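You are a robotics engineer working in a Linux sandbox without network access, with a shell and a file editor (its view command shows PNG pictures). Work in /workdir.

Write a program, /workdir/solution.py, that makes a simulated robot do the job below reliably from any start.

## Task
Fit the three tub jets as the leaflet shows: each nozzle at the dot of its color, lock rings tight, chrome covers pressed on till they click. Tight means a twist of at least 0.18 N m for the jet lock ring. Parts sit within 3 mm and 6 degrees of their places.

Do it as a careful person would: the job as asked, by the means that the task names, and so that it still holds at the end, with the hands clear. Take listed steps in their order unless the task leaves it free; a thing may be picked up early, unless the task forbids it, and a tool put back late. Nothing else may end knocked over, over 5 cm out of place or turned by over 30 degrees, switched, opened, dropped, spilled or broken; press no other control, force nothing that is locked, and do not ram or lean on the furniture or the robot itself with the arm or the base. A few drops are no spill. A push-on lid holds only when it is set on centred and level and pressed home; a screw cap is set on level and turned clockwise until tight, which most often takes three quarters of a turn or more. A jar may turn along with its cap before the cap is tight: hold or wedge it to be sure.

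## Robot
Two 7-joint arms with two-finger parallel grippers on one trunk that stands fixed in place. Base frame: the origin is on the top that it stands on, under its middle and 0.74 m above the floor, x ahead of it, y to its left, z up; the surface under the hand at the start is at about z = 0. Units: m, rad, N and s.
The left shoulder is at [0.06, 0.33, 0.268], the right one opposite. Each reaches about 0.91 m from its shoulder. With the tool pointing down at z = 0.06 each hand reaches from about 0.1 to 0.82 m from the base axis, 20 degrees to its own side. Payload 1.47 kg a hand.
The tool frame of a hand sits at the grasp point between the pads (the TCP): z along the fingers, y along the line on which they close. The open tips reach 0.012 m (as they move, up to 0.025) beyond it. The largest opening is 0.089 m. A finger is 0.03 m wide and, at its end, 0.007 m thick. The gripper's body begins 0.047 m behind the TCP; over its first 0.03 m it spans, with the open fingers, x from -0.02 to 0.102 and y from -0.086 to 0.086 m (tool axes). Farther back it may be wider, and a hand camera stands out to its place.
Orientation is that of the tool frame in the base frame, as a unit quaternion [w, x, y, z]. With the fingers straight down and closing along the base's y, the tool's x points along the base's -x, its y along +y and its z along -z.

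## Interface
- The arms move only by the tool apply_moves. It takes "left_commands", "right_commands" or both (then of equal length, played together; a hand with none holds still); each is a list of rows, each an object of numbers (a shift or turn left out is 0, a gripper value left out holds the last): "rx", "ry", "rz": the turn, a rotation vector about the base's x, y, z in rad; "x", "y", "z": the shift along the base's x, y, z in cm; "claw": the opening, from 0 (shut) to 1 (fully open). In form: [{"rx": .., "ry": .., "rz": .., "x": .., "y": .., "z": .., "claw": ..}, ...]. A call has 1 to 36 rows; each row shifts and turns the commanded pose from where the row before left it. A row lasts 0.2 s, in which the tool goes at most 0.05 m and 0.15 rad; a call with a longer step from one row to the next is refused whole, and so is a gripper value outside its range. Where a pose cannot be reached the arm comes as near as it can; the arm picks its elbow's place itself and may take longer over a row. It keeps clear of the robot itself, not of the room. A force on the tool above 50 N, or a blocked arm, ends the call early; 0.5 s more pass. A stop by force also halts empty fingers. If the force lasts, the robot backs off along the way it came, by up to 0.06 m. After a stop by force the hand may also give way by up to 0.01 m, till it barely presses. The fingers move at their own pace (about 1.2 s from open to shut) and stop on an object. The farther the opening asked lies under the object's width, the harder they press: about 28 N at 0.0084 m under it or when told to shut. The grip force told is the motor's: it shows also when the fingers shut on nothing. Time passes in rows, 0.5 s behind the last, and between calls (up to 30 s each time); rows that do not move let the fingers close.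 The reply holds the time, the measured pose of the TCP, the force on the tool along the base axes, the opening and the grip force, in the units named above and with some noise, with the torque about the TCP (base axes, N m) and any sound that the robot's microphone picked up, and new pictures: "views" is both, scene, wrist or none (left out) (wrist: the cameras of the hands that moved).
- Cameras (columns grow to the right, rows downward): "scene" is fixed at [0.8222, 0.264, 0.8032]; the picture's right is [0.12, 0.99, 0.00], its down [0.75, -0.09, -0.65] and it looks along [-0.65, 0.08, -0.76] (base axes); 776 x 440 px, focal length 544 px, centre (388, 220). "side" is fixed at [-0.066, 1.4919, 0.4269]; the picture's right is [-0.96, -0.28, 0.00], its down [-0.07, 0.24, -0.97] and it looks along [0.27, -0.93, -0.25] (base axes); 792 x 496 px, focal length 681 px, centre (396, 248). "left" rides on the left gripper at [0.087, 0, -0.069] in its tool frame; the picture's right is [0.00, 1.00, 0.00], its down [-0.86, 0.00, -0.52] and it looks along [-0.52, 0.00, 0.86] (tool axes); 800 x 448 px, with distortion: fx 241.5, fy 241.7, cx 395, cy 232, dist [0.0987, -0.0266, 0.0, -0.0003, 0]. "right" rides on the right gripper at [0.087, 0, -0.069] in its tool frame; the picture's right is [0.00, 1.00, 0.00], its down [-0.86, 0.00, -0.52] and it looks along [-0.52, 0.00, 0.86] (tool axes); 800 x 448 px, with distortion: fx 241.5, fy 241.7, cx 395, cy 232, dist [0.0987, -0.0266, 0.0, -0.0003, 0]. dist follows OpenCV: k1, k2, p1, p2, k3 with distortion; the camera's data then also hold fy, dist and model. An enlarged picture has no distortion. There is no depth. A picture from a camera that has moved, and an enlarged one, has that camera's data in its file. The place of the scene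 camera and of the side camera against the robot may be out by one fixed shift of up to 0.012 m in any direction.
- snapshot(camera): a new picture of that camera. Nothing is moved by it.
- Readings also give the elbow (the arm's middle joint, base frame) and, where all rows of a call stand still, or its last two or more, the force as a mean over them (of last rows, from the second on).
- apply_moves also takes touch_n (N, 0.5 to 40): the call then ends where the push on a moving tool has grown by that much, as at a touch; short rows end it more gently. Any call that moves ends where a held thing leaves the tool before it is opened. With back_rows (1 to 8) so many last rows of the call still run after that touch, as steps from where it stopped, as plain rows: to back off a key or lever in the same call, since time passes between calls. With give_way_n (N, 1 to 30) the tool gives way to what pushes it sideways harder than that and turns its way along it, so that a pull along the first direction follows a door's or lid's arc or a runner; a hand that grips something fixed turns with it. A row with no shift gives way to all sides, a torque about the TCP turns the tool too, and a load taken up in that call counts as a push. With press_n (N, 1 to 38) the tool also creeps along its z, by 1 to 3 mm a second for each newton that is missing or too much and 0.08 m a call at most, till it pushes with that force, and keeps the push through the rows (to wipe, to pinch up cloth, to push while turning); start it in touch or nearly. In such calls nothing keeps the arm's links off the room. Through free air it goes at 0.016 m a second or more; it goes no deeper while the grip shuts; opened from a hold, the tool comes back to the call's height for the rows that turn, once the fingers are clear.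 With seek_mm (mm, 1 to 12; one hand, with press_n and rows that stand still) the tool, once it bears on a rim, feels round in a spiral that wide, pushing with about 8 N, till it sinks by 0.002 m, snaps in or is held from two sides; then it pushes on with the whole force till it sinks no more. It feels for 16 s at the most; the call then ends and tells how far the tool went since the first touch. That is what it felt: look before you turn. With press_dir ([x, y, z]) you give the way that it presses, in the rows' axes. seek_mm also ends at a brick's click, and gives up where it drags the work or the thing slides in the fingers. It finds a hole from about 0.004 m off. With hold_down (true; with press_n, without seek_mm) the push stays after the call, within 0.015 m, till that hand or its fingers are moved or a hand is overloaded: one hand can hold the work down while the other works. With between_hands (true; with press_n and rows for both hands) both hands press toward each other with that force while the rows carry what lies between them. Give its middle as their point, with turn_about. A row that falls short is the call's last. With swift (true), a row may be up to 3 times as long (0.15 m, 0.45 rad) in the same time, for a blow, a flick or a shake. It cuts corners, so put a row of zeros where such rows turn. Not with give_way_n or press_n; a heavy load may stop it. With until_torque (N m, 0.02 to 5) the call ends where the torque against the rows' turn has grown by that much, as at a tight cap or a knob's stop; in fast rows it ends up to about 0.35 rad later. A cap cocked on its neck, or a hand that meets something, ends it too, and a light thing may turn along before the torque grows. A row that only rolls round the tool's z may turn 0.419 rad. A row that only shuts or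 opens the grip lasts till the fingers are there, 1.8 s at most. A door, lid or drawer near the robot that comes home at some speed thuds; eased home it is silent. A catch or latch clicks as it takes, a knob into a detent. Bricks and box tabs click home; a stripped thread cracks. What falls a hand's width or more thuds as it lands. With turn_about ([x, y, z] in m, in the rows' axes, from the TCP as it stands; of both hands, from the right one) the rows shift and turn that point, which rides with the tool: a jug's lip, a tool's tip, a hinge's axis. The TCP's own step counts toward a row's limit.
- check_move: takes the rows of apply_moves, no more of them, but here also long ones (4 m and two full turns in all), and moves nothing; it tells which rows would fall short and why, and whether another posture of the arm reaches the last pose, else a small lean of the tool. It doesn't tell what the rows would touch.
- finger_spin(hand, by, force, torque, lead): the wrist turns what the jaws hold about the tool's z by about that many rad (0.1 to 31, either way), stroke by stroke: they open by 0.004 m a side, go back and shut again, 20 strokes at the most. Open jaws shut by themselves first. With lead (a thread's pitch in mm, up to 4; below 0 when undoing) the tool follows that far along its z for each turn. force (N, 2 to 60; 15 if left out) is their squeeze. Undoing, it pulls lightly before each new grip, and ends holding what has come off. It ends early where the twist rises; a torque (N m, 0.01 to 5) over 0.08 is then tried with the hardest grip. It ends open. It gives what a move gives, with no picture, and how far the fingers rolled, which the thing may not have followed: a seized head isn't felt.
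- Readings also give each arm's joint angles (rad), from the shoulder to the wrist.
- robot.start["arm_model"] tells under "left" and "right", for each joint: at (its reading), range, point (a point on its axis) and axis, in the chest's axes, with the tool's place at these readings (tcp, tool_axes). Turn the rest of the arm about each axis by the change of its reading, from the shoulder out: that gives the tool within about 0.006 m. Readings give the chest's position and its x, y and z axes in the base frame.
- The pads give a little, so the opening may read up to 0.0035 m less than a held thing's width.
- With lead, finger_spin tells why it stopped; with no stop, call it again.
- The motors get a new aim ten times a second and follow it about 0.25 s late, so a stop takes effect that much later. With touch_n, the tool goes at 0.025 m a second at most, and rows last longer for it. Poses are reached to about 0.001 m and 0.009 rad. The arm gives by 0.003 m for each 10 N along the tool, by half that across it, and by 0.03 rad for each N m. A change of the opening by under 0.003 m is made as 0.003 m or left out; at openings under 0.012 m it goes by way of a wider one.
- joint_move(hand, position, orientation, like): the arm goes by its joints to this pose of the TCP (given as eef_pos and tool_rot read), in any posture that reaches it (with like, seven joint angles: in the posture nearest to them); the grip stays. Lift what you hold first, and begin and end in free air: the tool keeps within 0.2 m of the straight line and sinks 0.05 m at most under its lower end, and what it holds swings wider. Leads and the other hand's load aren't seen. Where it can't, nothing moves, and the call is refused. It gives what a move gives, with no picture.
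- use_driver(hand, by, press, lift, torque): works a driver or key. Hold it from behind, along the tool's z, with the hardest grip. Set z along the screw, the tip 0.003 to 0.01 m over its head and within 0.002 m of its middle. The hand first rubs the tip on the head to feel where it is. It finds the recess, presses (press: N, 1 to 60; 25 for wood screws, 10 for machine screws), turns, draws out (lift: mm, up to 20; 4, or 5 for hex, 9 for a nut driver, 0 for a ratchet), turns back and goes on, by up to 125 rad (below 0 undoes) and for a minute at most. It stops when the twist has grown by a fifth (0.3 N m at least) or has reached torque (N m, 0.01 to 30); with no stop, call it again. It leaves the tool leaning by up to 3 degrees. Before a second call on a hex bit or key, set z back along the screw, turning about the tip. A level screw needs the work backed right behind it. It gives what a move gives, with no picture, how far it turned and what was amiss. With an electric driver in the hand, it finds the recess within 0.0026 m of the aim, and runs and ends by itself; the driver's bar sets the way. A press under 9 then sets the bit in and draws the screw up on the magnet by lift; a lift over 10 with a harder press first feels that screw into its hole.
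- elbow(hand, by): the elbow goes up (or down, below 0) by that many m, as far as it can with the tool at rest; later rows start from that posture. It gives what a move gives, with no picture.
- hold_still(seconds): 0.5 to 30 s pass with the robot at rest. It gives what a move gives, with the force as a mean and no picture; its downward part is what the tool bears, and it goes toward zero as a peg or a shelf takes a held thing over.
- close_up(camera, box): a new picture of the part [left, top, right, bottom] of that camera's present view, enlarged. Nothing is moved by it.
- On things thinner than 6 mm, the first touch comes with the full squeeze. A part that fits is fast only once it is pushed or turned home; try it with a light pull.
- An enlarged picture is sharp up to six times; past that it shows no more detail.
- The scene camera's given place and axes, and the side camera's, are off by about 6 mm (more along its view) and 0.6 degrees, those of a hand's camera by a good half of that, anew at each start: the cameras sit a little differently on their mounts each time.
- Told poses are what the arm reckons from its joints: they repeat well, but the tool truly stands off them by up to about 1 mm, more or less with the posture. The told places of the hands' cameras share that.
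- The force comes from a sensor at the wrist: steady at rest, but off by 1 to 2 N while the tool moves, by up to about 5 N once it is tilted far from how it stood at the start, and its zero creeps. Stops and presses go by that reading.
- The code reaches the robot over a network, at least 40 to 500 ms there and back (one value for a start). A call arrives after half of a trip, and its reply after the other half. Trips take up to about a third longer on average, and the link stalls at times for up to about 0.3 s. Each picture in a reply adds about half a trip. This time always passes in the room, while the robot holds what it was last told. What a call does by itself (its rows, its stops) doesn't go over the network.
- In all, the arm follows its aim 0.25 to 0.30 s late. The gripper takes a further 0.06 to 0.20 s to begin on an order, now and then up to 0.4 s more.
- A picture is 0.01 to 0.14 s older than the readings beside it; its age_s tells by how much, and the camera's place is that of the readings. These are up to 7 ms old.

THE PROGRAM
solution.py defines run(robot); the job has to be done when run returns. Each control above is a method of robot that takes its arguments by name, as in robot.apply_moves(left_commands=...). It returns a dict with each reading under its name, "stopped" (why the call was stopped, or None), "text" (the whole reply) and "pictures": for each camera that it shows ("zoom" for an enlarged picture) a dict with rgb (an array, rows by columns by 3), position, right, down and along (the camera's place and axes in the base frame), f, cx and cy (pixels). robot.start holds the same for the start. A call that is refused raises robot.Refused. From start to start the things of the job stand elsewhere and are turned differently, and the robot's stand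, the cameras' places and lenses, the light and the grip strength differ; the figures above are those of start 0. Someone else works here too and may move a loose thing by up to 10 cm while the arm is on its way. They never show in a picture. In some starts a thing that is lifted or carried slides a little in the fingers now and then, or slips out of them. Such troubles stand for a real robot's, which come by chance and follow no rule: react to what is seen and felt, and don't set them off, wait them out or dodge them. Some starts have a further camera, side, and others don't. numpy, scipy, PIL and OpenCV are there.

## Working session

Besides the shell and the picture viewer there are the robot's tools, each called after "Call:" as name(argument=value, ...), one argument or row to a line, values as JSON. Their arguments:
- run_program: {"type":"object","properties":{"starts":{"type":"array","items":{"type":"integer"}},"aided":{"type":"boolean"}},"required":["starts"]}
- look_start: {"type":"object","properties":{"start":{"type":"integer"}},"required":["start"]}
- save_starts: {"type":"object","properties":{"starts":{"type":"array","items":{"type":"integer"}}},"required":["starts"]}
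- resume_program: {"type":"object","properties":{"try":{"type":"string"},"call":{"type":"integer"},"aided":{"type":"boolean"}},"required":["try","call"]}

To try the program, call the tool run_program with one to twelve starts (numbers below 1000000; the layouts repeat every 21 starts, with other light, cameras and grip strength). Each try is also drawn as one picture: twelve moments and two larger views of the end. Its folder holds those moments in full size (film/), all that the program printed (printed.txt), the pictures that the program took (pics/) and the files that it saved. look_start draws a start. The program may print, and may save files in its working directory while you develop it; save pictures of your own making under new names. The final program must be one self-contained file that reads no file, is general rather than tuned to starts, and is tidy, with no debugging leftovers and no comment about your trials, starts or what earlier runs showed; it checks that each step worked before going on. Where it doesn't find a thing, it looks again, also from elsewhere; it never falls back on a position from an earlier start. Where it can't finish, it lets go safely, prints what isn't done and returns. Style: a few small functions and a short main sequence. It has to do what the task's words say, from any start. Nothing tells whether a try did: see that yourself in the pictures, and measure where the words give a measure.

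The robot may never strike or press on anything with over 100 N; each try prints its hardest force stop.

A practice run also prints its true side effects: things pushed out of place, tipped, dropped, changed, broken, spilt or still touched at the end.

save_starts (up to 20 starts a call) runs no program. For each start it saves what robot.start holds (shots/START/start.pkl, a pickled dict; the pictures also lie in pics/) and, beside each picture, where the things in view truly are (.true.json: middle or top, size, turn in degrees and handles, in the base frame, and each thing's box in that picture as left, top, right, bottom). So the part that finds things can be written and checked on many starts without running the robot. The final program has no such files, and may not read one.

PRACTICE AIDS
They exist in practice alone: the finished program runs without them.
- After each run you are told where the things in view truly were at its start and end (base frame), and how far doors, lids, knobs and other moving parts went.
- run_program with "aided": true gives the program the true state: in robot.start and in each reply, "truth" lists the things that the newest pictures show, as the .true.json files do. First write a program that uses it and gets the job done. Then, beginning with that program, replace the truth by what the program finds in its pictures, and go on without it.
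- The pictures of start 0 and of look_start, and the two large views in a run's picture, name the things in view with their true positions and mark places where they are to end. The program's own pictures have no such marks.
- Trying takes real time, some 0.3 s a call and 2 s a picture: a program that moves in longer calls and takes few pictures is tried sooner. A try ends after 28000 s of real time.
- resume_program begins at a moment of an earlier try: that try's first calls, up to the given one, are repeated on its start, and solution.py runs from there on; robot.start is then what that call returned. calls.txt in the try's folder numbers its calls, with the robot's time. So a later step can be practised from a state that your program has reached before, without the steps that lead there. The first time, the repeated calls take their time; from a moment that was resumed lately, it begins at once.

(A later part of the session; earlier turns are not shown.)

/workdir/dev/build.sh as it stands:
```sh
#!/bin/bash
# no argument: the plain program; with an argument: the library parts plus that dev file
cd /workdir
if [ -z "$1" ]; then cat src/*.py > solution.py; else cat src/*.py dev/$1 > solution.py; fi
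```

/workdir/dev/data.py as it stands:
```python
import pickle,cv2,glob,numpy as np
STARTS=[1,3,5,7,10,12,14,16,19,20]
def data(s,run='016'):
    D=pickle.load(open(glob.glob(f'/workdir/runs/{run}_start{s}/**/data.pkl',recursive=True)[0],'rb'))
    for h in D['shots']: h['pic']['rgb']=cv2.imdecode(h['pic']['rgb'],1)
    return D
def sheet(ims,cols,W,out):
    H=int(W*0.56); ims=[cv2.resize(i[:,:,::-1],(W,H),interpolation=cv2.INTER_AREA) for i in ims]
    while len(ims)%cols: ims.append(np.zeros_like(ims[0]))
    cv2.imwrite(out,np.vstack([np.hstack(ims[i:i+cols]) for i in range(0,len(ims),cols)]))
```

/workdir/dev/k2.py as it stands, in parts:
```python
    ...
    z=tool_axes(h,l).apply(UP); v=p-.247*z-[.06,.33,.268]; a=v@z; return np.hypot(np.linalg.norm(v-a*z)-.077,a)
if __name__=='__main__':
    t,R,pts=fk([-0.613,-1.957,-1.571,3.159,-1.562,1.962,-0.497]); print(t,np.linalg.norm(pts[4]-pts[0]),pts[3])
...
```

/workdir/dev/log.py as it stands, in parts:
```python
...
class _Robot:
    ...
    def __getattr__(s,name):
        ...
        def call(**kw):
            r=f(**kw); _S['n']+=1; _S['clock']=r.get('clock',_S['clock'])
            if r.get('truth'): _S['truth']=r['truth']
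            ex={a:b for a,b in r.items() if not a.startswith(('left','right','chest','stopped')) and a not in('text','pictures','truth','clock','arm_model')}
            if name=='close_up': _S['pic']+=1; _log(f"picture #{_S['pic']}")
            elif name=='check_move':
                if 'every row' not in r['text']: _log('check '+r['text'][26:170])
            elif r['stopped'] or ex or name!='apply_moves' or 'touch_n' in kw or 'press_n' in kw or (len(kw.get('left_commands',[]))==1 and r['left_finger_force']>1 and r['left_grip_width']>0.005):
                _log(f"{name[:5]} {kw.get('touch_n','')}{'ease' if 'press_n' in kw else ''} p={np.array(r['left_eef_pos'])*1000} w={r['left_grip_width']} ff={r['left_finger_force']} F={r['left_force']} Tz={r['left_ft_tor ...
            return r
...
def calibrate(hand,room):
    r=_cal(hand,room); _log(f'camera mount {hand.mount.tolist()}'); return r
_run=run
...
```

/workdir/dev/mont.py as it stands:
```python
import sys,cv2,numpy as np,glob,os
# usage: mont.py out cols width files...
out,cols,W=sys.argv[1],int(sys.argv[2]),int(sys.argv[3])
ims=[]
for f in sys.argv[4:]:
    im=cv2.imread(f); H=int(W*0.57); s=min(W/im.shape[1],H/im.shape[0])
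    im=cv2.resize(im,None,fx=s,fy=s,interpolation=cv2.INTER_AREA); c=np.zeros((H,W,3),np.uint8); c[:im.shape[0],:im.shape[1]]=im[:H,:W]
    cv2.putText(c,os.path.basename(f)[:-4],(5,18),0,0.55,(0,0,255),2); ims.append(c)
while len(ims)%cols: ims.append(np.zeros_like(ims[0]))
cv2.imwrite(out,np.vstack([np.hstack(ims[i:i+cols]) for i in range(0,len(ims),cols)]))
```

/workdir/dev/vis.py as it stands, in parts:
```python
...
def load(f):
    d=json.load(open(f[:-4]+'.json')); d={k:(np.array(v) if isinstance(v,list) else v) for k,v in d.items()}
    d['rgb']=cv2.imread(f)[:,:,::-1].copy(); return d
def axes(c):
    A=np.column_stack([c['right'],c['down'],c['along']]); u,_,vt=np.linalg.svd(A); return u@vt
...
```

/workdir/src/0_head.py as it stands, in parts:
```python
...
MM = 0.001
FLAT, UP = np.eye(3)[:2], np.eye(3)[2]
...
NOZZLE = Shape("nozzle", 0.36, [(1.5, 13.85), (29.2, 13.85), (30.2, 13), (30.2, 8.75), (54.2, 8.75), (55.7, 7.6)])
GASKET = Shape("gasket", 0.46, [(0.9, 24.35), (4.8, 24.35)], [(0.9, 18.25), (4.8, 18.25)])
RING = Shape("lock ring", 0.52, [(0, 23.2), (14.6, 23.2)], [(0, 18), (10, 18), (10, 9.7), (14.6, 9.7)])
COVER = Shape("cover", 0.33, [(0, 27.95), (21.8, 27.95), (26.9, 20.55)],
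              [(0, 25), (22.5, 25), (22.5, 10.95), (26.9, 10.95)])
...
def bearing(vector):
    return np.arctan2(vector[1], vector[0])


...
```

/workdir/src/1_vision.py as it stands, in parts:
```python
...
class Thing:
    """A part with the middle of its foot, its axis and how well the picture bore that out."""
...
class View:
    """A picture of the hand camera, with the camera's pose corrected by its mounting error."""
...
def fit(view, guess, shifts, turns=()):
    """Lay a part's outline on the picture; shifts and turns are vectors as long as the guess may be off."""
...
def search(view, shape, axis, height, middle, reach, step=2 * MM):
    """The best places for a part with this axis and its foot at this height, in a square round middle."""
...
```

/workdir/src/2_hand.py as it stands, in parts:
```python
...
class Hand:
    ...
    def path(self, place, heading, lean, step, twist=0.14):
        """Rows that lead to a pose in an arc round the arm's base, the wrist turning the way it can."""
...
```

```bash
cd /workdir && sed -i "s/'text','pictures','truth','clock','arm_model')/'text','pictures','truth','clock','arm_model','stops so far')/" dev/log.py && cat > dev/lg.sh <<'EOF'
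#!/bin/bash
# lg.sh run from_pattern lines width
f=/workdir/runs/$1/log.txt
n=$(grep -n -m1 -- "$2" $f | cut -d: -f1)
tail -n +$n $f | grep -v "picture #\|press ->\|Tz=[-0-9.]*  {'stops so far': '[^']*'}\|s=0.[012].*moved.*\]$\|MOVE.*135\. \] *-> False" | sed -E "s/\{'stops so far': '[^']*'\}//; s/ ax=\[-?0\.0? +-?0\.0? +1\. ?\]//g; s/ +/ /g; s/\[ /[/g; s/ \]/]/g; s/ Tz=[-0-9.]*//; s/^ ?([0-9]+) \[[ 0-9.]*\]/\1/; s/the held thing left the tool/LEFT/" | head -${3:-60} | cut -c1-${4:-150}
EOF
dev/lg.sh 027_start24 "^24[0-9] " 6; echo; dev/lg.sh 027_start29 "mount blue gasket" 64
```

```text
240 apply 5 p=[253.1 149.9 82.3] w=0.0728 ff=0.0 F=[0.3, 0.6, -0.1] 
242 centre -> None
247 apply 4 p=[253.3 149.3 86.3] w=0.04 ff=0.1 F=[0.4, 0.7, 0.7] row 12: touch 
248 apply ease p=[253.5 148.2 85.7] w=0.0421 ff=6.4 F=[-9.8, 4.0, 28.7] 
248 press (gasket, 30, 0.8000) -> 0.0000
249 apply p=[253.6 148.4 86.7] w=0.0395 ff=0.1 F=[0.4, 0.7, 0.9] row 2: the force on the tool passed its limit at 50 N (the readings are from after th

106 mount blue gasket
109 scan 0.5s <gasket [303.6 134.3 15.1] s=0.63 bar=0.01> <gasket [214.1 134.4 15.9] s=0.64 bar=0.00>
110 best_grip -> (-0.1978, 0)
110 take <gasket [214.1 134.4 15.9] s=0.64 bar=0.00> -0.1978 0
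113 fit <gasket [214. 134.4 14.] s=0.69 bar=0.00> moved [-0.1 0. -1.9]
115 apply 5 p=[214.1 134.6 33.9] w=0.0582 ff=0.0 F=[-0.5, -0.2, 0.2] 
116 apply p=[214.1 134.5 33.8] w=0.0352 ff=1.8 F=[-0.4, -0.2, 0.1] 
117 take -> <gasket [214. 134.4 14.] s=0.69 bar=-0.02>
117 set_on blue <gasket [214. 134.4 14.] s=0.69 bar=-0.02> 0
121 fit <stem [253.9 450.6 69.5] s=0.56> moved [0.1 0.2 0.]
121 set_on -> False
126 apply 4 p=[254.7 450.9 81.6] w=0.04 ff=0.0 F=[-0.4, -0.7, 0.7] row 15: touch 
126 press (gasket) -> -0.0041
129 scan 0.4s <cover [425.9 195.5 7.8] s=0.47> <gasket [304.5 134.6 16.] s=0.64 bar=0.01> <gasket [259.5 50.4 15.2] s=0.57 bar=-0.01>
130 best_grip -> (-0.1948, 0)
130 take <gasket [304.5 134.6 16.] s=0.64 bar=0.01> -0.1948 0
133 fit <gasket [304.1 134.5 14.1] s=0.67 bar=0.01> moved [-0.5 -0. -1.9]
135 apply 5 p=[303.9 134.5 34.] w=0.0579 ff=0.0 F=[-0.2, -0.1, -0.1] 
136 apply p=[304.1 134.5 34.3] w=0.0349 ff=1.8 F=[-0.3, -0.3, 0.1] 
137 take -> <gasket [304.1 134.5 14.1] s=0.67 bar=-0.01>
137 set_on blue <gasket [304.1 134.5 14.1] s=0.67 bar=-0.01> 0
141 fit <stem [253.9 450.6 69.5] s=0.54> moved [0. 0. 0.]
143 apply 3 p=[253.8 450.7 105.] w=0.0486 ff=28.8 F=[-0.2, -0.7, 0.0] 
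144 apply p=[253.8 450.8 105.1] w=0.0496 ff=27.5 F=[-0.2, -0.6, 0.2] 
145 fit <gasket [253.9 451.2 86.3] ax=[-0. -0.01 1.] s=0.64> moved [0.1 0.4 1.2]
145 in_hand -> [0.1 0.4 -18.8]
147 apply 3 p=[254.5 450.3 86.5] w=0.0496 ff=28.7 F=[1.6, 1.0, -2.9] row 9: touch 
148 apply ease p=[254.7 450.3 85.8] w=0.0496 ff=27.3 F=[-0.9, -0.2, 6.3] 
148 set_on -> True
155 apply 4 p=[253.1 450.6 96.7] w=0.0403 ff=0.1 F=[-0.4, -0.7, 0.9] row 7: touch 
155 press (gasket) -> 0.0110
160 apply 4 p=[254.2 450.6 96.3] w=0.0403 ff=0.1 F=[-0.3, -1.0, 0.9] row 7: touch 
161 apply ease p=[255. 451.3 90.5] w=0.0422 ff=5.4 F=[-6.0, -2.9, 18.2] 
161 press (gasket, 20, 0.8000) -> 0.0048
162 apply p=[253.8 450.7 127.3] w=0.0378 ff=0.1 F=[-0.2, -0.6, 0.2] row 3: LEFT 
167 apply 4 p=[253.5 450.4 91.5] w=0.0406 ff=0.3 F=[-0.4, -0.9, 0.7] row 9: touch 
168 apply ease p=[254.4 451.3 90.6] w=0.0422 ff=4.8 F=[-7.3, -3.4, 19.9] 
168 press (gasket, 20, -0.8000) -> 0.0049
168 centre <stem [253.9 450.6 69.5] s=0.89> gasket 0.0590
169 apply p=[253.5 450.5 121.8] w=0.0403 ff=0.0 F=[-0.3, -0.7, 0.1] row 2: LEFT 
174 apply 5 p=[254.3 450.9 81.7] w=0.0723 ff=0.1 F=[-0.1, -0.6, -0.2] 
175 apply p=[254.3 450.9 81.7] w=0.0496 ff=2.4 F=[0.2, -0.9, 0.1] 
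181 apply 5 p=[254. 450.1 81.8] w=0.0723 ff=0.0 F=[-0.2, -0.6, 0.0] 
182 apply p=[254.2 450.3 84.9] w=0.0506 ff=5.4 F=[-2.5, -3.6, 8.8] 
183 centre -> None
188 apply 4 p=[254.1 450.5 91.5] w=0.0397 ff=0.3 F=[-0.7, -1.0, 0.7] row 9: touch 
189 apply ease p=[256. 451.4 89.6] w=0.0422 ff=7.1 F=[-8.0, -7.3, 29.9] 
189 press (gasket, 30, 0.8000) -> 0.0039
190 apply p=[253.3 450.5 122.8] w=0.0397 ff=0.1 F=[-0.3, -0.7, -0.3] row 3: LEFT 
195 apply 4 p=[254. 450.5 92.4] w=0.0397 ff=0.3 F=[-0.5, -1.3, 0.4] row 9: touch 
196 apply ease p=[255.4 451.4 90.3] w=0.0422 ff=7.5 F=[-10.7, -6.2, 30.7] 
196 press (gasket, 30, -0.8000) -> 0.0046
196 centre <stem [253.9 450.6 69.5] s=0.89> gasket 0.0590
202 apply 5 p=[254.2 450.8 81.6] w=0.0723 ff=0.1 F=[-0.4, -0.9, -0.2] 
203 apply p=[254.5 450.8 81.8] w=0.0499 ff=2.7 F=[1.4, -1.2, -0.2] 
209 apply 5 p=[253.8 450.6 81.9] w=0.0723 ff=0.0 F=[-0.4, -0.9, -0.4] 
210 apply p=[254.3 450.1 85.1] w=0.0506 ff=5.5 F=[-2.4, -4.3, 7.7] 
211 centre -> None
216 apply 4 p=[254.3 450.5 91.5] w=0.04 ff=0.2 F=[-0.9, -0.8, 0.5] row 9: touch 
217 apply ease p=[255.8 451.3 89.8] w=0.0422 ff=7.9 F=[-7.8, -7.1, 29.5] 
217 press (gasket, 30, 0.8000) -> 0.0041
218 apply p=[253.3 450.4 121.] w=0.0397 ff=0.1 F=[-0.8, -1.1, -0.2] row 3: LEFT 
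223 apply 4 p=[253.7 450.2 92.] w=0.0397 ff=0.0 F=[-0.6, -1.0, -0.1] row 9: touch 
224 apply ease p=[254.8 451.9 90.2] w=0.0422 ff=7.2 F=[-10.0, -5.7, 28.6] 
```

```bash
cd /workdir && grep -E "^(11[7-9]|12[0-6]) " runs/027_start29/log.txt | cut -c1-170; sed -n 116,123p runs/027_start29/calls.txt; cat dev/pic.py; grep -c . runs/027_start29/log.txt; ls runs/027_start29/ runs/027_start29/film
```

```text
117 [ 191.4]   take -> <gasket  [214.  134.4  14. ] ax=[0. 0. 1.] s=0.69 bar=-0.02>
117 [ 191.4]   set_on blue <gasket  [214.  134.4  14. ] ax=[0. 0. 1.] s=0.69 bar=-0.02> 0
121 [ 196.7]     picture #29
121 [ 196.7]     fit <stem  [253.9 450.6  69.5] ax=[0. 0. 1.] s=0.56> moved [0.1 0.2 0. ]
121 [ 196.7]     fit <stem  [256.7 462.6  69.5] ax=[0. 0. 1.] s=0.12> moved [-0.  -0.8  0. ]
121 [ 196.7]     fit <stem  [276.5 455.   69.5] ax=[0. 0. 1.] s=0.11> moved [-0.3 -2.4  0. ]
121 [ 196.7]   set_on -> False
126 [ 205.6]   apply 4 p=[254.7 450.9  81.6] w=0.04 ff=0.0 F=[-0.4, -0.7, 0.7] Tz=0.0 row 15: touch 
126 [ 205.6]   press (gasket) -> -0.0041
116 190.1 s apply_moves
117 191.4 s apply_moves
118 192.4 s apply_moves
119 195.7 s apply_moves
120 196.7 s apply_moves
121 196.8 s close_up
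122 198.4 s apply_moves
123 199.7 s apply_moves
import sys,glob,os
# usage: pic.py run cols width k1 k2 ... (k-th zoom picture) -> dev/a.png
fs=sorted(glob.glob(f'/workdir/runs/{sys.argv[1]}/pics/*_zoom.png'),key=lambda f:int(os.path.basename(f).split('_')[0]))
os.system(f"python3 /workdir/dev/mont.py /workdir/dev/a.png {sys.argv[2]} {sys.argv[3]} "+' '.join(fs[int(k)-1] for k in sys.argv[4:]))
361
runs/027_start29/:
calls.txt
film
film.png
log.txt
pics
printed.txt
solution.py

runs/027_start29/film:
00_0s.png
01_24s.png
02_66s.png
03_88s.png
04_114s.png
05_145s.png
06_207s.png
07_256s.png
08_318s.png
09_392s.png
10_543s.png
11_709s.png
```

```bash
cd /workdir && python3 dev/pic.py 027_start29 2 600 29 32
```

```text
(no output)
```

View /workdir/dev/a.png

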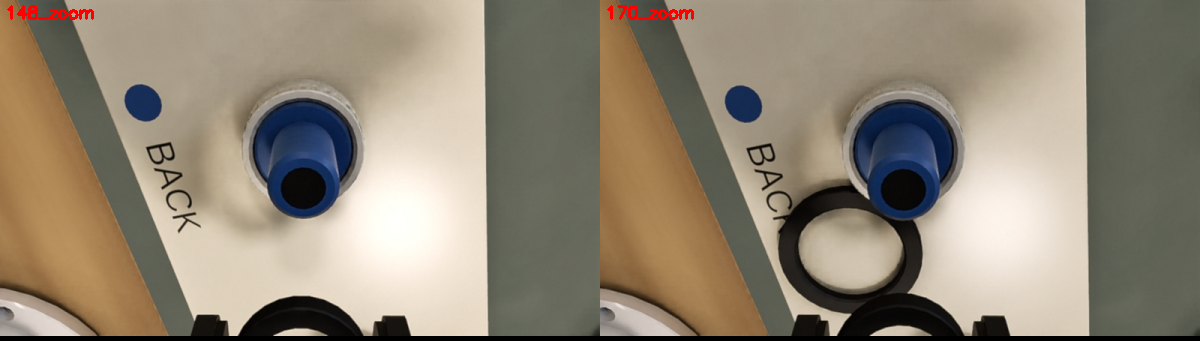

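```bash
cd /workdir && grep -E "^(33[89]|34[345]) .*picture" runs/027_start30/log.txt; grep -E "^ ?(1[6-9]|2[0-9]|30) .*(scan|picture)" runs/027_start28/log.txt | sed -E 's/ ax=\[[^]]*\]//g; s/ +/ /g' | cut -c1-260
```

```text
339 [ 722.0]   picture #49
343 [ 731.5]   picture #51
345 [ 735.9]   picture #52
 16 [ 27.7] picture #7
 18 [ 33.1] picture #8
 20 [ 34.8] picture #9
 20 [ 34.8] scan 1.5s <nozzle blue [263.7 509.5 7.8] s=0.51> <nozzle yellow [160.7 489.1 8. ] s=0.42> <nozzle grey [212.2 464.5 13.7] s=0.39>
 22 [ 39.7] picture #10
 22 [ 39.7] scan 2.0s <nozzle blue [264.8 509.7 7.8] s=0.51> <nozzle yellow [161.9 489.6 9.8] s=0.49> <nozzle grey [210.9 467.6 8.5] s=0.46>
 24 [ 44.5] picture #11
 24 [ 44.5] scan 1.7s 
 26 [ 49.6] picture #12
 26 [ 49.6] scan 1.9s <lock ring [377.8 488.7 11.1] s=0.81> <lock ring [437.4 412.3 10.4] s=0.77>
 28 [ 55.3] picture #13
 28 [ 55.3] scan 2.0s <cover [375.3 196.3 7.9] s=0.51> <gasket [302.6 34.9 14. ] s=0.58 bar=0.01> <cover [383. 93.6 8.3] s=0.46>
 30 [ 60.4] picture #14
 30 [ 60.4] scan 1.9s 
```

```bash
cd /workdir && f() { ls runs/$1/pics/*_zoom.png | sort -t/ -k4 -n | sed -n ${2}p; }; python3 dev/mont.py dev/a.png 2 600 $(f 027_start30 49) $(f 027_start30 52) $(f 027_start28 13) $(f 027_start28 14)
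```

```text
(no output)
```

View /workdir/dev/a.png

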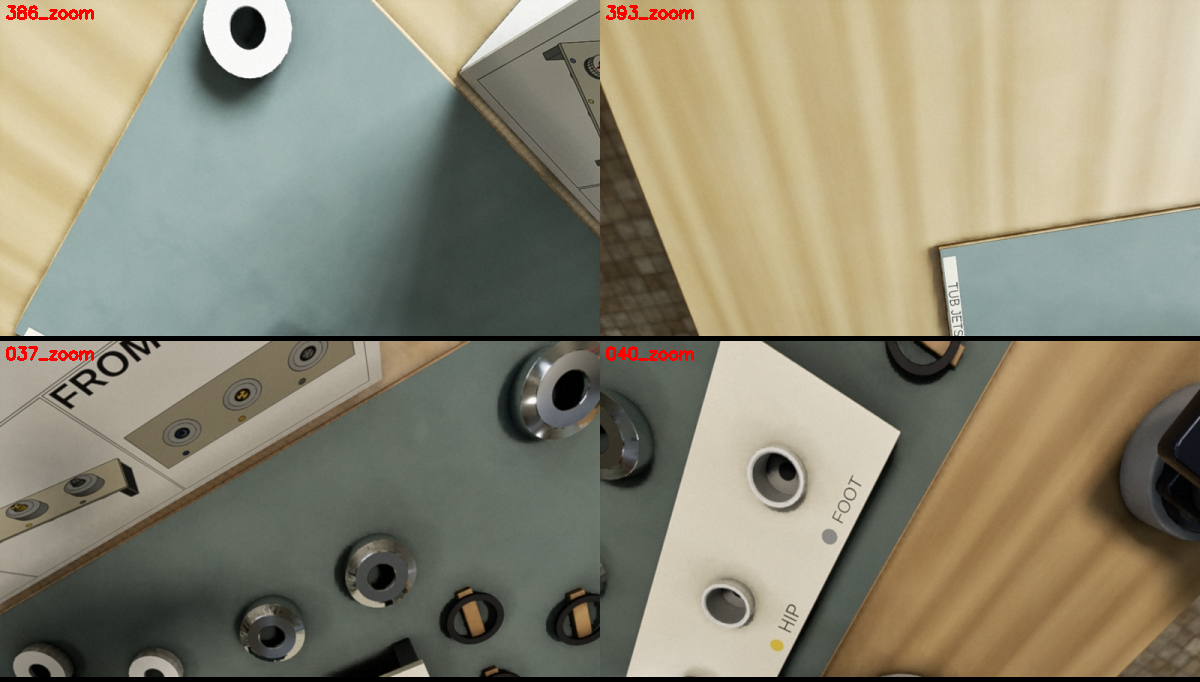

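```bash
cd /workdir && n=$(grep -n -m1 "passed its limit" runs/027_start30/log.txt | cut -d: -f1); sed -n "$((n-4)),$((n))p" runs/027_start30/log.txt | cut -c1-150; cat > dev/x6.py <<'EOF'
def run(robot):
    out = open('log.txt','w')
    print([robot.start.get(k) for k in ('left_finger_force','left_grip_width')], file=out)
    R=[robot.hold_still(seconds=0.5) for _ in range(12)]
    print([r['left_finger_force'] for r in R], [r['left_grip_width'] for r in R], file=out, flush=True)
EOF
dev/build.sh x6.py
```

```text
138 [ 240.7]   apply ease p=[254.8 248.8  86.2] w=0.0384 ff=4.2 F=[-7.7, 0.3, 18.6] Tz=0.03  
138 [ 240.7]   press (gasket, 20, 0.8000) -> 0.0005
139 [ 242.0]   MOVE [254.8 248.8 135. ] -> False
144 [ 251.9]   apply 4 p=[253.4 250.1  85.9] w=0.04 ff=0.1 F=[-0.5, 0.6, 0.7] Tz=0.01 row 12: touch 
145 [ 253.8]   apply ease p=[254.4 250.3  86.5] w=0.0388 ff=0.0 F=[-1.6, 0.4, 2.1] Tz=0.0 row 7: the force on the tool passed its limit at 50 N (the r
```

Call:
resume_program(
  try="027_start29",
  call=120,
)

```text
start 29: the program ran to its end; ended at 210 s after 12 calls; force stops 0; side effects: jet gasket0 is still touched; picture: runs/028_start29/film.png
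truly, at the start (base frame, m): blue jet nozzle middle [0.307, 0.684, 0.035], turned 100.0 degrees; jet gasket middle [0.213, 0.135, 0.017], turned -90.0 degrees; yellow jet nozzle middle [0.163, 0.539, 0.035], turned 91.0 degrees; jet gasket middle [0.258, 0.05, 0.017], turned -90.0 degrees; grey jet nozzle middle [0.222, 0.581, 0.035], turned 129.0 degrees; jet gasket middle [0.303, 0.135, 0.017], turned -90.0 degrees; jet lock ring middle [0.437, 0.602, 0.015], turned 68.0 degrees; chrome jet cover middle [0.403, 0.28, 0.021], turned -90.0 degrees; jet lock ring middle [0.376, 0.523, 0.015], turned 127.0 degrees; chrome jet cover middle [0.425, 0.196, 0.021], turned -104.0 degrees; jet lock ring middle [0.403, 0.43, 0.015], turned -90.0 degrees; chrome jet cover middle [0.422, 0.045, 0.021], turned 31.0 degrees; teal pajama top middle [0.31, -0.228, 0.022], its own corners (two of the hem, then the upper outer ends) [[0.333, -0.279, 0.003], [0.304, -0.224, 0.002], [0.372, -0.196, 0.001], [0.195, -0.272, 0.002]], the middle of its top edge [0.275, -0.183, 0.002], 22% lying open; jet panel middle [0.253, 0.35, 0.039], turned -90.0 degrees; tub jets board middle [0.328, 0.35, 0.007], turned -90.0 degrees; tub jets leaflet middle [0.6, 0.35, 0.133], turned -90.0 degrees
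truly, at the end (base frame, m): blue jet nozzle middle [0.253, 0.45, 0.067], turned 117.0 degrees; jet gasket middle [0.244, 0.41, 0.118], turned -1.0 degrees; yellow jet nozzle middle [0.253, 0.35, 0.067], turned 82.0 degrees; jet gasket middle [0.258, 0.05, 0.017], turned -90.0 degrees; grey jet nozzle middle [0.254, 0.25, 0.067], turned 92.0 degrees; jet gasket middle [0.303, 0.135, 0.017], turned -90.0 degrees; jet lock ring middle [0.437, 0.602, 0.015], turned 68.0 degrees; chrome jet cover middle [0.403, 0.28, 0.021], turned -90.0 degrees; jet lock ring middle [0.376, 0.523, 0.015], turned 127.0 degrees; chrome jet cover middle [0.425, 0.196, 0.021], turned -104.0 degrees; jet lock ring middle [0.403, 0.43, 0.015], turned -90.0 degrees; chrome jet cover middle [0.422, 0.045, 0.021], turned 31.0 degrees; jet panel middle [0.253, 0.35, 0.039], turned -90.0 degrees; tub jets board middle [0.328, 0.35, 0.007], turned -90.0 degrees; teal pajama top middle [0.31, -0.228, 0.022], its own corners (two of the hem, then the upper outer ends) [[0.333, -0.279, 0.003], [0.304, -0.224, 0.002], [0.372, -0.196, 0.001], [0.195, -0.272, 0.002]], the middle of its top edge [0.275, -0.183, 0.002], 22% lying open; tub jets leaflet middle [0.6, 0.35, 0.133], turned -90.0 degrees
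```

```bash
cd /workdir && cat runs/028_start29/log.txt
```

```text
[2.0, 0.0352]
[1.5, 1.7, 1.8, 1.5, 1.6, 2.3, 2.5, 1.8, 2.0, 1.6, 1.1, 1.6] [0.0352, 0.0352, 0.0352, 0.0352, 0.0352, 0.0352, 0.0352, 0.0352, 0.0352, 0.0352, 0.0352, 0.0352]
```

```bash
cd /workdir && grep -E "fit <stem.*s=0.[4-9]|fit <socket.*s=0.[6-9]" runs/027_start28/log.txt | tail -12 | sed -E 's/ ax=\[[^]]*\]//g; s/ +/ /g' | cut -c1-100; dev/lg.sh 027_start28 "mount grey lock" 32 | tail -22
```

```text
 43 [ 82.2] fit <socket [252.6 350.2 69. ] s=0.91> moved [0.2 0. 0. ]
 70 [ 127.4] fit <socket [252.6 250.6 69. ] s=0.93> moved [-0.1 -0.5 0. ]
 95 [ 169.8] fit <socket [252.8 150.5 69. ] s=0.93> moved [-0.3 -0.4 0. ]
132 [ 235.9] fit <stem [253.1 350.3 69.5] s=0.56> moved [0.5 0.1 0. ]
202 [ 352.9] fit <stem [253.5 250.3 69.5] s=0.55> moved [-0.2 -0.3 0. ]
244 [ 419.2] fit <stem [253.7 149.7 69.5] s=0.58> moved [-0.2 0.3 0. ]
313 [ 538.3] fit <stem [254. 349.7 69.5] s=0.53> moved [-0.1 0.3 0. ]
349 [ 674.2] fit <stem [253.2 250.1 69.5] s=0.50> moved [-0.2 -0.1 0. ]
385 [ 810.5] fit <stem [253.5 150.4 69.5] s=0.51> moved [-0.2 -0.4 0. ]
397 [ 830.6] fit <stem [247.4 151.1 69.5] s=0.54> moved [-0. -0.3 0. ]
433 [ 966.0] fit <stem [251. 351.2 69.5] s=0.61> moved [-0. -0.4 0. ]
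465 [1022.7] fit <stem [249.1 252.1 69.5] s=0.53> moved [-0.1 -0.1 0. ]
386 fit <lock ring [215.2 148.2 115.1] ax=[-0.01 -0. 1.] s=0.57> moved [1.5 0.6 0.6]
386 in_hand -> [1.5 0.6 -25.1]
388 apply 3 p=[251.9 150.2 94.7] w=0.0468 ff=25.8 F=[0.8, 0.6, 0.6] row 17: touch 
389 apply ease p=[251.8 150.2 94.7] w=0.0468 ff=25.0 F=[2.1, 1.4, 6.0] 
390 apply 3 p=[251.7 150.2 94.7] w=0.0468 ff=24.8 F=[3.2, -0.4, -0.4] row 2: touch 
391 apply ease p=[251.6 150.2 94.7] w=0.0468 ff=25.3 F=[1.1, 1.2, 4.9] 
392 apply 3 p=[251.6 150.2 94.7] w=0.0468 ff=24.9 F=[3.2, -0.5, -0.3] row 2: touch 
393 apply ease p=[251.6 150.2 94.7] w=0.0468 ff=25.0 F=[1.2, 1.6, 4.9] 
397 fit <stem [247.4 151.1 69.5] s=0.54> moved [-0. -0.3 0.]
398 fit <lock ring [214.5 147.9 113.5] ax=[0.03 0. 1.] s=0.45> moved [0.6 -0.3 -1.2]
398 in_hand -> [0.6 -0.3 -26.9]
400 apply 3 p=[247. 151.4 96.1] w=0.0465 ff=24.0 F=[0.6, -0.3, 0.8] row 17: touch 
401 apply ease p=[247. 151.4 96.] w=0.0465 ff=24.2 F=[0.8, 1.0, 4.7] 
401 set_on -> True
408 apply 4 p=[247.5 151.7 108.] w=0.0235 ff=0.1 F=[0.0, 0.3, 0.9] row 9: touch 
408 press (lock ring) -> 0.0070
413 apply 5 p=[247.2 150.9 96.5] w=0.0577 ff=0.1 F=[0.3, 0.0, 0.2] 
414 finge p=[246.9 151.6 90.4] w=0.0697 ff=0.1 F=[0.3, 0.1, 0.2] the twist at the wrist rose to the torque asked for {'fingers rolled': 18.727, 'strok
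419 apply 4 p=[247.4 151.1 102.1] w=0.0241 ff=0.1 F=[0.3, 0.2, 0.6] row 12: touch 
419 press (lock ring) -> 0.0011
419 mount -> True
419 mount blue cover
```

```bash
cd /workdir && cat > dev/ih.py <<'EOF'
import sys,glob,re,numpy as np
rows={}
for d in sorted(glob.glob('/workdir/runs/02[137]_start*')):
    try: L=open(d+'/log.txt').read().split('\n')
    except: continue
    for i,l in enumerate(L):
        if 'in_hand' in l and ' fit <' in L[i-1]:
            m=re.search(r'fit <(\w+).*?\[(.*?)\] ax=\[(.*?)\] s=([\d.]+).*moved \[(.*?)\](?: err \[(.*?)\])?',L[i-1])
            p=np.array(m[2].split(),float); mv=np.array(m[5].split(),float)
            h=np.arctan2(p[1]-330,p[0]-60)
            if m[1]!='gasket':
                # socket is 40 mm ahead along heading = bearing(socket)+0.8
                for _ in range(5): q=p[:2]+40*np.array([np.cos(h+.8),np.sin(h+.8)]); h=np.arctan2(q[1]-330,q[0]-60)
            h+=.8; f=np.array([np.cos(h),np.sin(h)])
            e='' if not m[6] else ' e(%.1f,%.1f)'%(np.array(m[6].split(),float)[:2]@f,float(m[6].split()[2]))
            rows.setdefault(m[1],[]).append((mv[:2]@f,mv[0]*-f[1]+mv[1]*f[0],mv[2],float(m[4]),d[-11:].replace('_start','/'),e))
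for k,v in rows.items():
    a=np.array([r[:4] for r in v]); print(k,len(v),'median',np.round(np.median(a,0),2),'sd',np.round(a.std(0),2))
    print('   ','; '.join(f'{r[4]} {r[0]:.1f} {r[1]:.1f} {r[2]:.1f} s{r[3]}{r[5]}' for r in v if np.abs(np.array(r[:3])-np.median(a,0)[:3]).max()>1.8))
EOF
python3 dev/ih.py
```

```text
nozzle 52 median [-0.47 -0.06 -1.    0.43] sd [0.58 0.25 0.96 0.03]
    /021/1 -1.6 -0.4 -3.7 s0.41 e(-1.9,-2.8); 027/21 -1.6 -0.2 -3.3 s0.44; 027/23 -1.6 -0.2 -3.2 s0.42; 027/25 -1.9 -0.5 -3.3 s0.42; 027/29 -2.4 -0.2 -2.7 s0.42
gasket 47 median [-0.1  -0.03  1.3   0.64] sd [2.38 0.7  3.05 0.17]
    /021/0 -1.6 -0.5 -1.0 s0.39 e(-0.3,-0.7); /021/1 -7.4 -3.3 12.1 s0.11; /021/1 5.3 2.7 3.8 s0.25 e(5.3,4.2); /021/3 -7.8 -0.5 11.8 s0.08; /021/3 7.6 0.1 -11.2 s0.11 e(6.9,6.3); /021/6 -7.9 -2.0 -4.5 s0.12 e(-1.6,13.5)
lock 41 median [-0.02 -0.14 -0.2   0.54] sd [0.51 0.32 0.54 0.05]
    
cover 38 median [-0.72 -0.23 -0.35  0.54] sd [0.42 0.25 0.96 0.02]
    027/28 -1.0 -0.3 4.8 s0.52
```

```bash
cd /workdir && cat dev/env.py; cat dev/vis.py | head -20; cat > dev/ih2.py <<'EOF'
from env import *
import glob,re,os,json
from vis import load
S={'nozzle':NOZZLE,'gasket':GASKET,'lock':RING,'cover':COVER}
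def cases(pat):
    for d in sorted(glob.glob(f'/workdir/runs/{pat}')):
        L=open(d+'/log.txt').read().split('\n')
        fs=sorted(glob.glob(d+'/pics/*_zoom.png'),key=lambda f:int(os.path.basename(f).split('_')[0]))
        mount=np.array(eval([l for l in L if 'camera mount' in l][-1].split('mount')[1]))
        for i,l in enumerate(L):
            if 'in_hand' in l and ' fit <' in L[i-1]:
                m=re.search(r'fit <(\w+).*?\[(.*?)\] ax=\[(.*?)\] s=([\d.]+).*moved \[(.*?)\]',L[i-1])
                k=int(L[i-2].split('#')[1]); foot=(np.array(m[2].split(),float)-np.array(m[5].split(),float))*MM
                yield d[-7:],View(load(fs[k-1]),mount),Thing(S[m[1]],foot,UP)
if __name__=='__main__':
    out={}
    for tag,v,g in cases('027_start*'):
        closing=v.axes[:,0]; across=np.cross(closing,-UP)
        a=fit(v,g,[across*.5*MM,closing*1.5*MM,UP*8*MM]); b=fit(v,g,[across*7*MM,closing*1.5*MM,UP*8*MM],closing*.1)
        # a true sideways slide of 4 mm: move the guess the other way
        g2=replace(g,foot=g.foot+across*4*MM); c=fit(v,g2,[across*.5*MM,closing*1.5*MM,UP*8*MM])
        out.setdefault(g.shape.name,[]).append([(a.foot-g.foot)@across/MM,(a.foot-g.foot)[2]/MM,(b.foot-g.foot)@across/MM,(b.foot-g.foot)[2]/MM,b.score-a.score,b.score-c.score])
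    for k,v in out.items():
        v=np.array(v); print(k,'tight(x,z) free(x,z) gain gain_if_slid'); print(np.round(np.percentile(v,[0,10,50,90,100],axis=0),2))
EOF
cd dev && python3 ih2.py
```

```text
import sys,glob,time,pickle; sys.path.insert(0,'/workdir/dev')
from data import *
for f in sorted(glob.glob('/workdir/src/[0-4]*.py')): exec(compile(open(f).read(),f,'exec'),globals())
np.set_printoptions(precision=4, suppress=True, linewidth=160)
def draw(view,things,im=None):
    im=view.rgb.copy() if im is None else im
    for t in things:
        p,_=outline(t.shape,t.axis,view.place-t.foot,0.002)
        for u in view.project(p+t.foot): cv2.circle(im,(int(u[0]*8),int(u[1]*8)),6,(255,0,0),-1,cv2.LINE_AA,3)
    return im
def calib0(D):
    sh=[h for h in D['shots'] if h['tag']=='calib']
    P=[t for h in D['shots'] for t in h['truth'] if 'panel' in t['name']][-1]['centre']; m=np.zeros(6); S=np.array(P[:2])
    for it in range(2):
        obs=[]
        for i,h in enumerate(sh):
            v=View(h['pic'],m)
            for dy in ((-0.1,0,0.1) if i==0 else (0,)):
                t=fit(v,Thing(SOCKET,np.r_[S+[0,dy],0.057],UP),np.vstack([np.eye(3)[:2],unit(v.place-np.r_[S+[0,dy],0.069])])*(0.010 if it==0 else 0.002))
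                obs.append((h['pic'],v.project(t.at(0.012)),dy,t.score))
        def res(p):
            return np.concatenate([(View(c,p[:6]).on_plane(uv,0.069)[:2]-p[6:8]-[p[8]*dy,dy])/0.0002 for c,uv,dy,_ in obs]+[p[:3]/0.003,p[3:6]/0.005])
        r=least_squares(res,np.r_[m,S,0],x_scale=1e-3); m=r.x[:6]; S=r.x[6:8]
    return m,S,np.sqrt((r.fun[:-6]**2).mean())*0.2,np.round([o[3] for o in obs],2)
import numpy as np, cv2, json
from scipy.optimize import least_squares
from scipy.spatial.transform import Rotation as Rot
np.set_printoptions(precision=4, suppress=True, linewidth=160)
def load(f):
    d=json.load(open(f[:-4]+'.json')); d={k:(np.array(v) if isinstance(v,list) else v) for k,v in d.items()}
    d['rgb']=cv2.imread(f)[:,:,::-1].copy(); return d
def axes(c):
    A=np.column_stack([c['right'],c['down'],c['along']]); u,_,vt=np.linalg.svd(A); return u@vt
def proj(c,P):
    v=(np.asarray(P)-c['position'])@axes(c); u=v[...,:2]/v[...,2:]
    if 'dist' in c:
        k1,k2,p1,p2,k3=c['dist']; r2=(u**2).sum(-1,keepdims=True); x,y=u[...,:1],u[...,1:]
        u=u*(1+k1*r2+k2*r2**2)+np.concatenate([2*p1*x*y+p2*(r2+2*x*x),p1*(r2+2*y*y)+2*p2*x*y],-1)
    return u*[c['f'],c.get('fy',c['f'])]+[c['cx'],c['cy']]
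def ray(c,uv):
    uv=np.asarray(uv,float); u=(uv-[c['cx'],c['cy']])/[c['f'],c.get('fy',c['f'])]
    if 'dist' in c: u=cv2.undistortPoints(u.reshape(-1,1,2),np.eye(3),c['dist']).reshape(u.shape)
    return np.concatenate([u,np.ones_like(u[...,:1])],-1)@axes(c).T
def onz(c,uv,z):
nozzle tight(x,z) free(x,z) gain gain_if_slid
[[-0.6  -1.27 -2.48 -3.33 -0.01  0.18]
 [-0.6  -1.11 -1.61 -2.8  -0.    0.19]
 [-0.44 -0.48 -0.49 -1.02  0.    0.22]
 [-0.13  0.28 -0.21 -0.21  0.03  0.27]
 [ 0.39  0.55  0.32  0.11  0.07  0.29]]
gasket tight(x,z) free(x,z) gain gain_if_slid
[[-0.6   0.46 -0.82  0.49 -0.    0.27]
 [-0.37  0.77 -0.63  0.61  0.    0.31]
 [ 0.07  1.32 -0.05  1.3   0.    0.35]
 [ 0.46  1.94  0.39  1.74  0.02  0.38]
 [ 0.6   2.1   0.75  1.99  0.03  0.39]]
lock ring tight(x,z) free(x,z) gain gain_if_slid
[[-0.6  -1.43 -1.1  -1.22 -0.01  0.19]
 [-0.6  -0.64 -0.64 -0.73 -0.    0.26]
 [-0.13 -0.18  0.01 -0.05  0.01  0.32]
 [ 0.52  0.53  0.58  0.62  0.03  0.37]
 [ 0.6   1.34  1.49  1.21  0.08  0.4 ]]
cover tight(x,z) free(x,z) gain gain_if_slid
[[-0.6  -1.23 -1.25 -1.26 -0.02  0.32]
 [-0.6  -0.93 -1.17 -1.08  0.    0.33]
 [-0.44 -0.07 -0.71 -0.32  0.03  0.36]
 [ 0.15  0.38 -0.11  0.23  0.06  0.4 ]
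 [ 0.6   5.24  0.22  4.82  0.09  0.46]]
```

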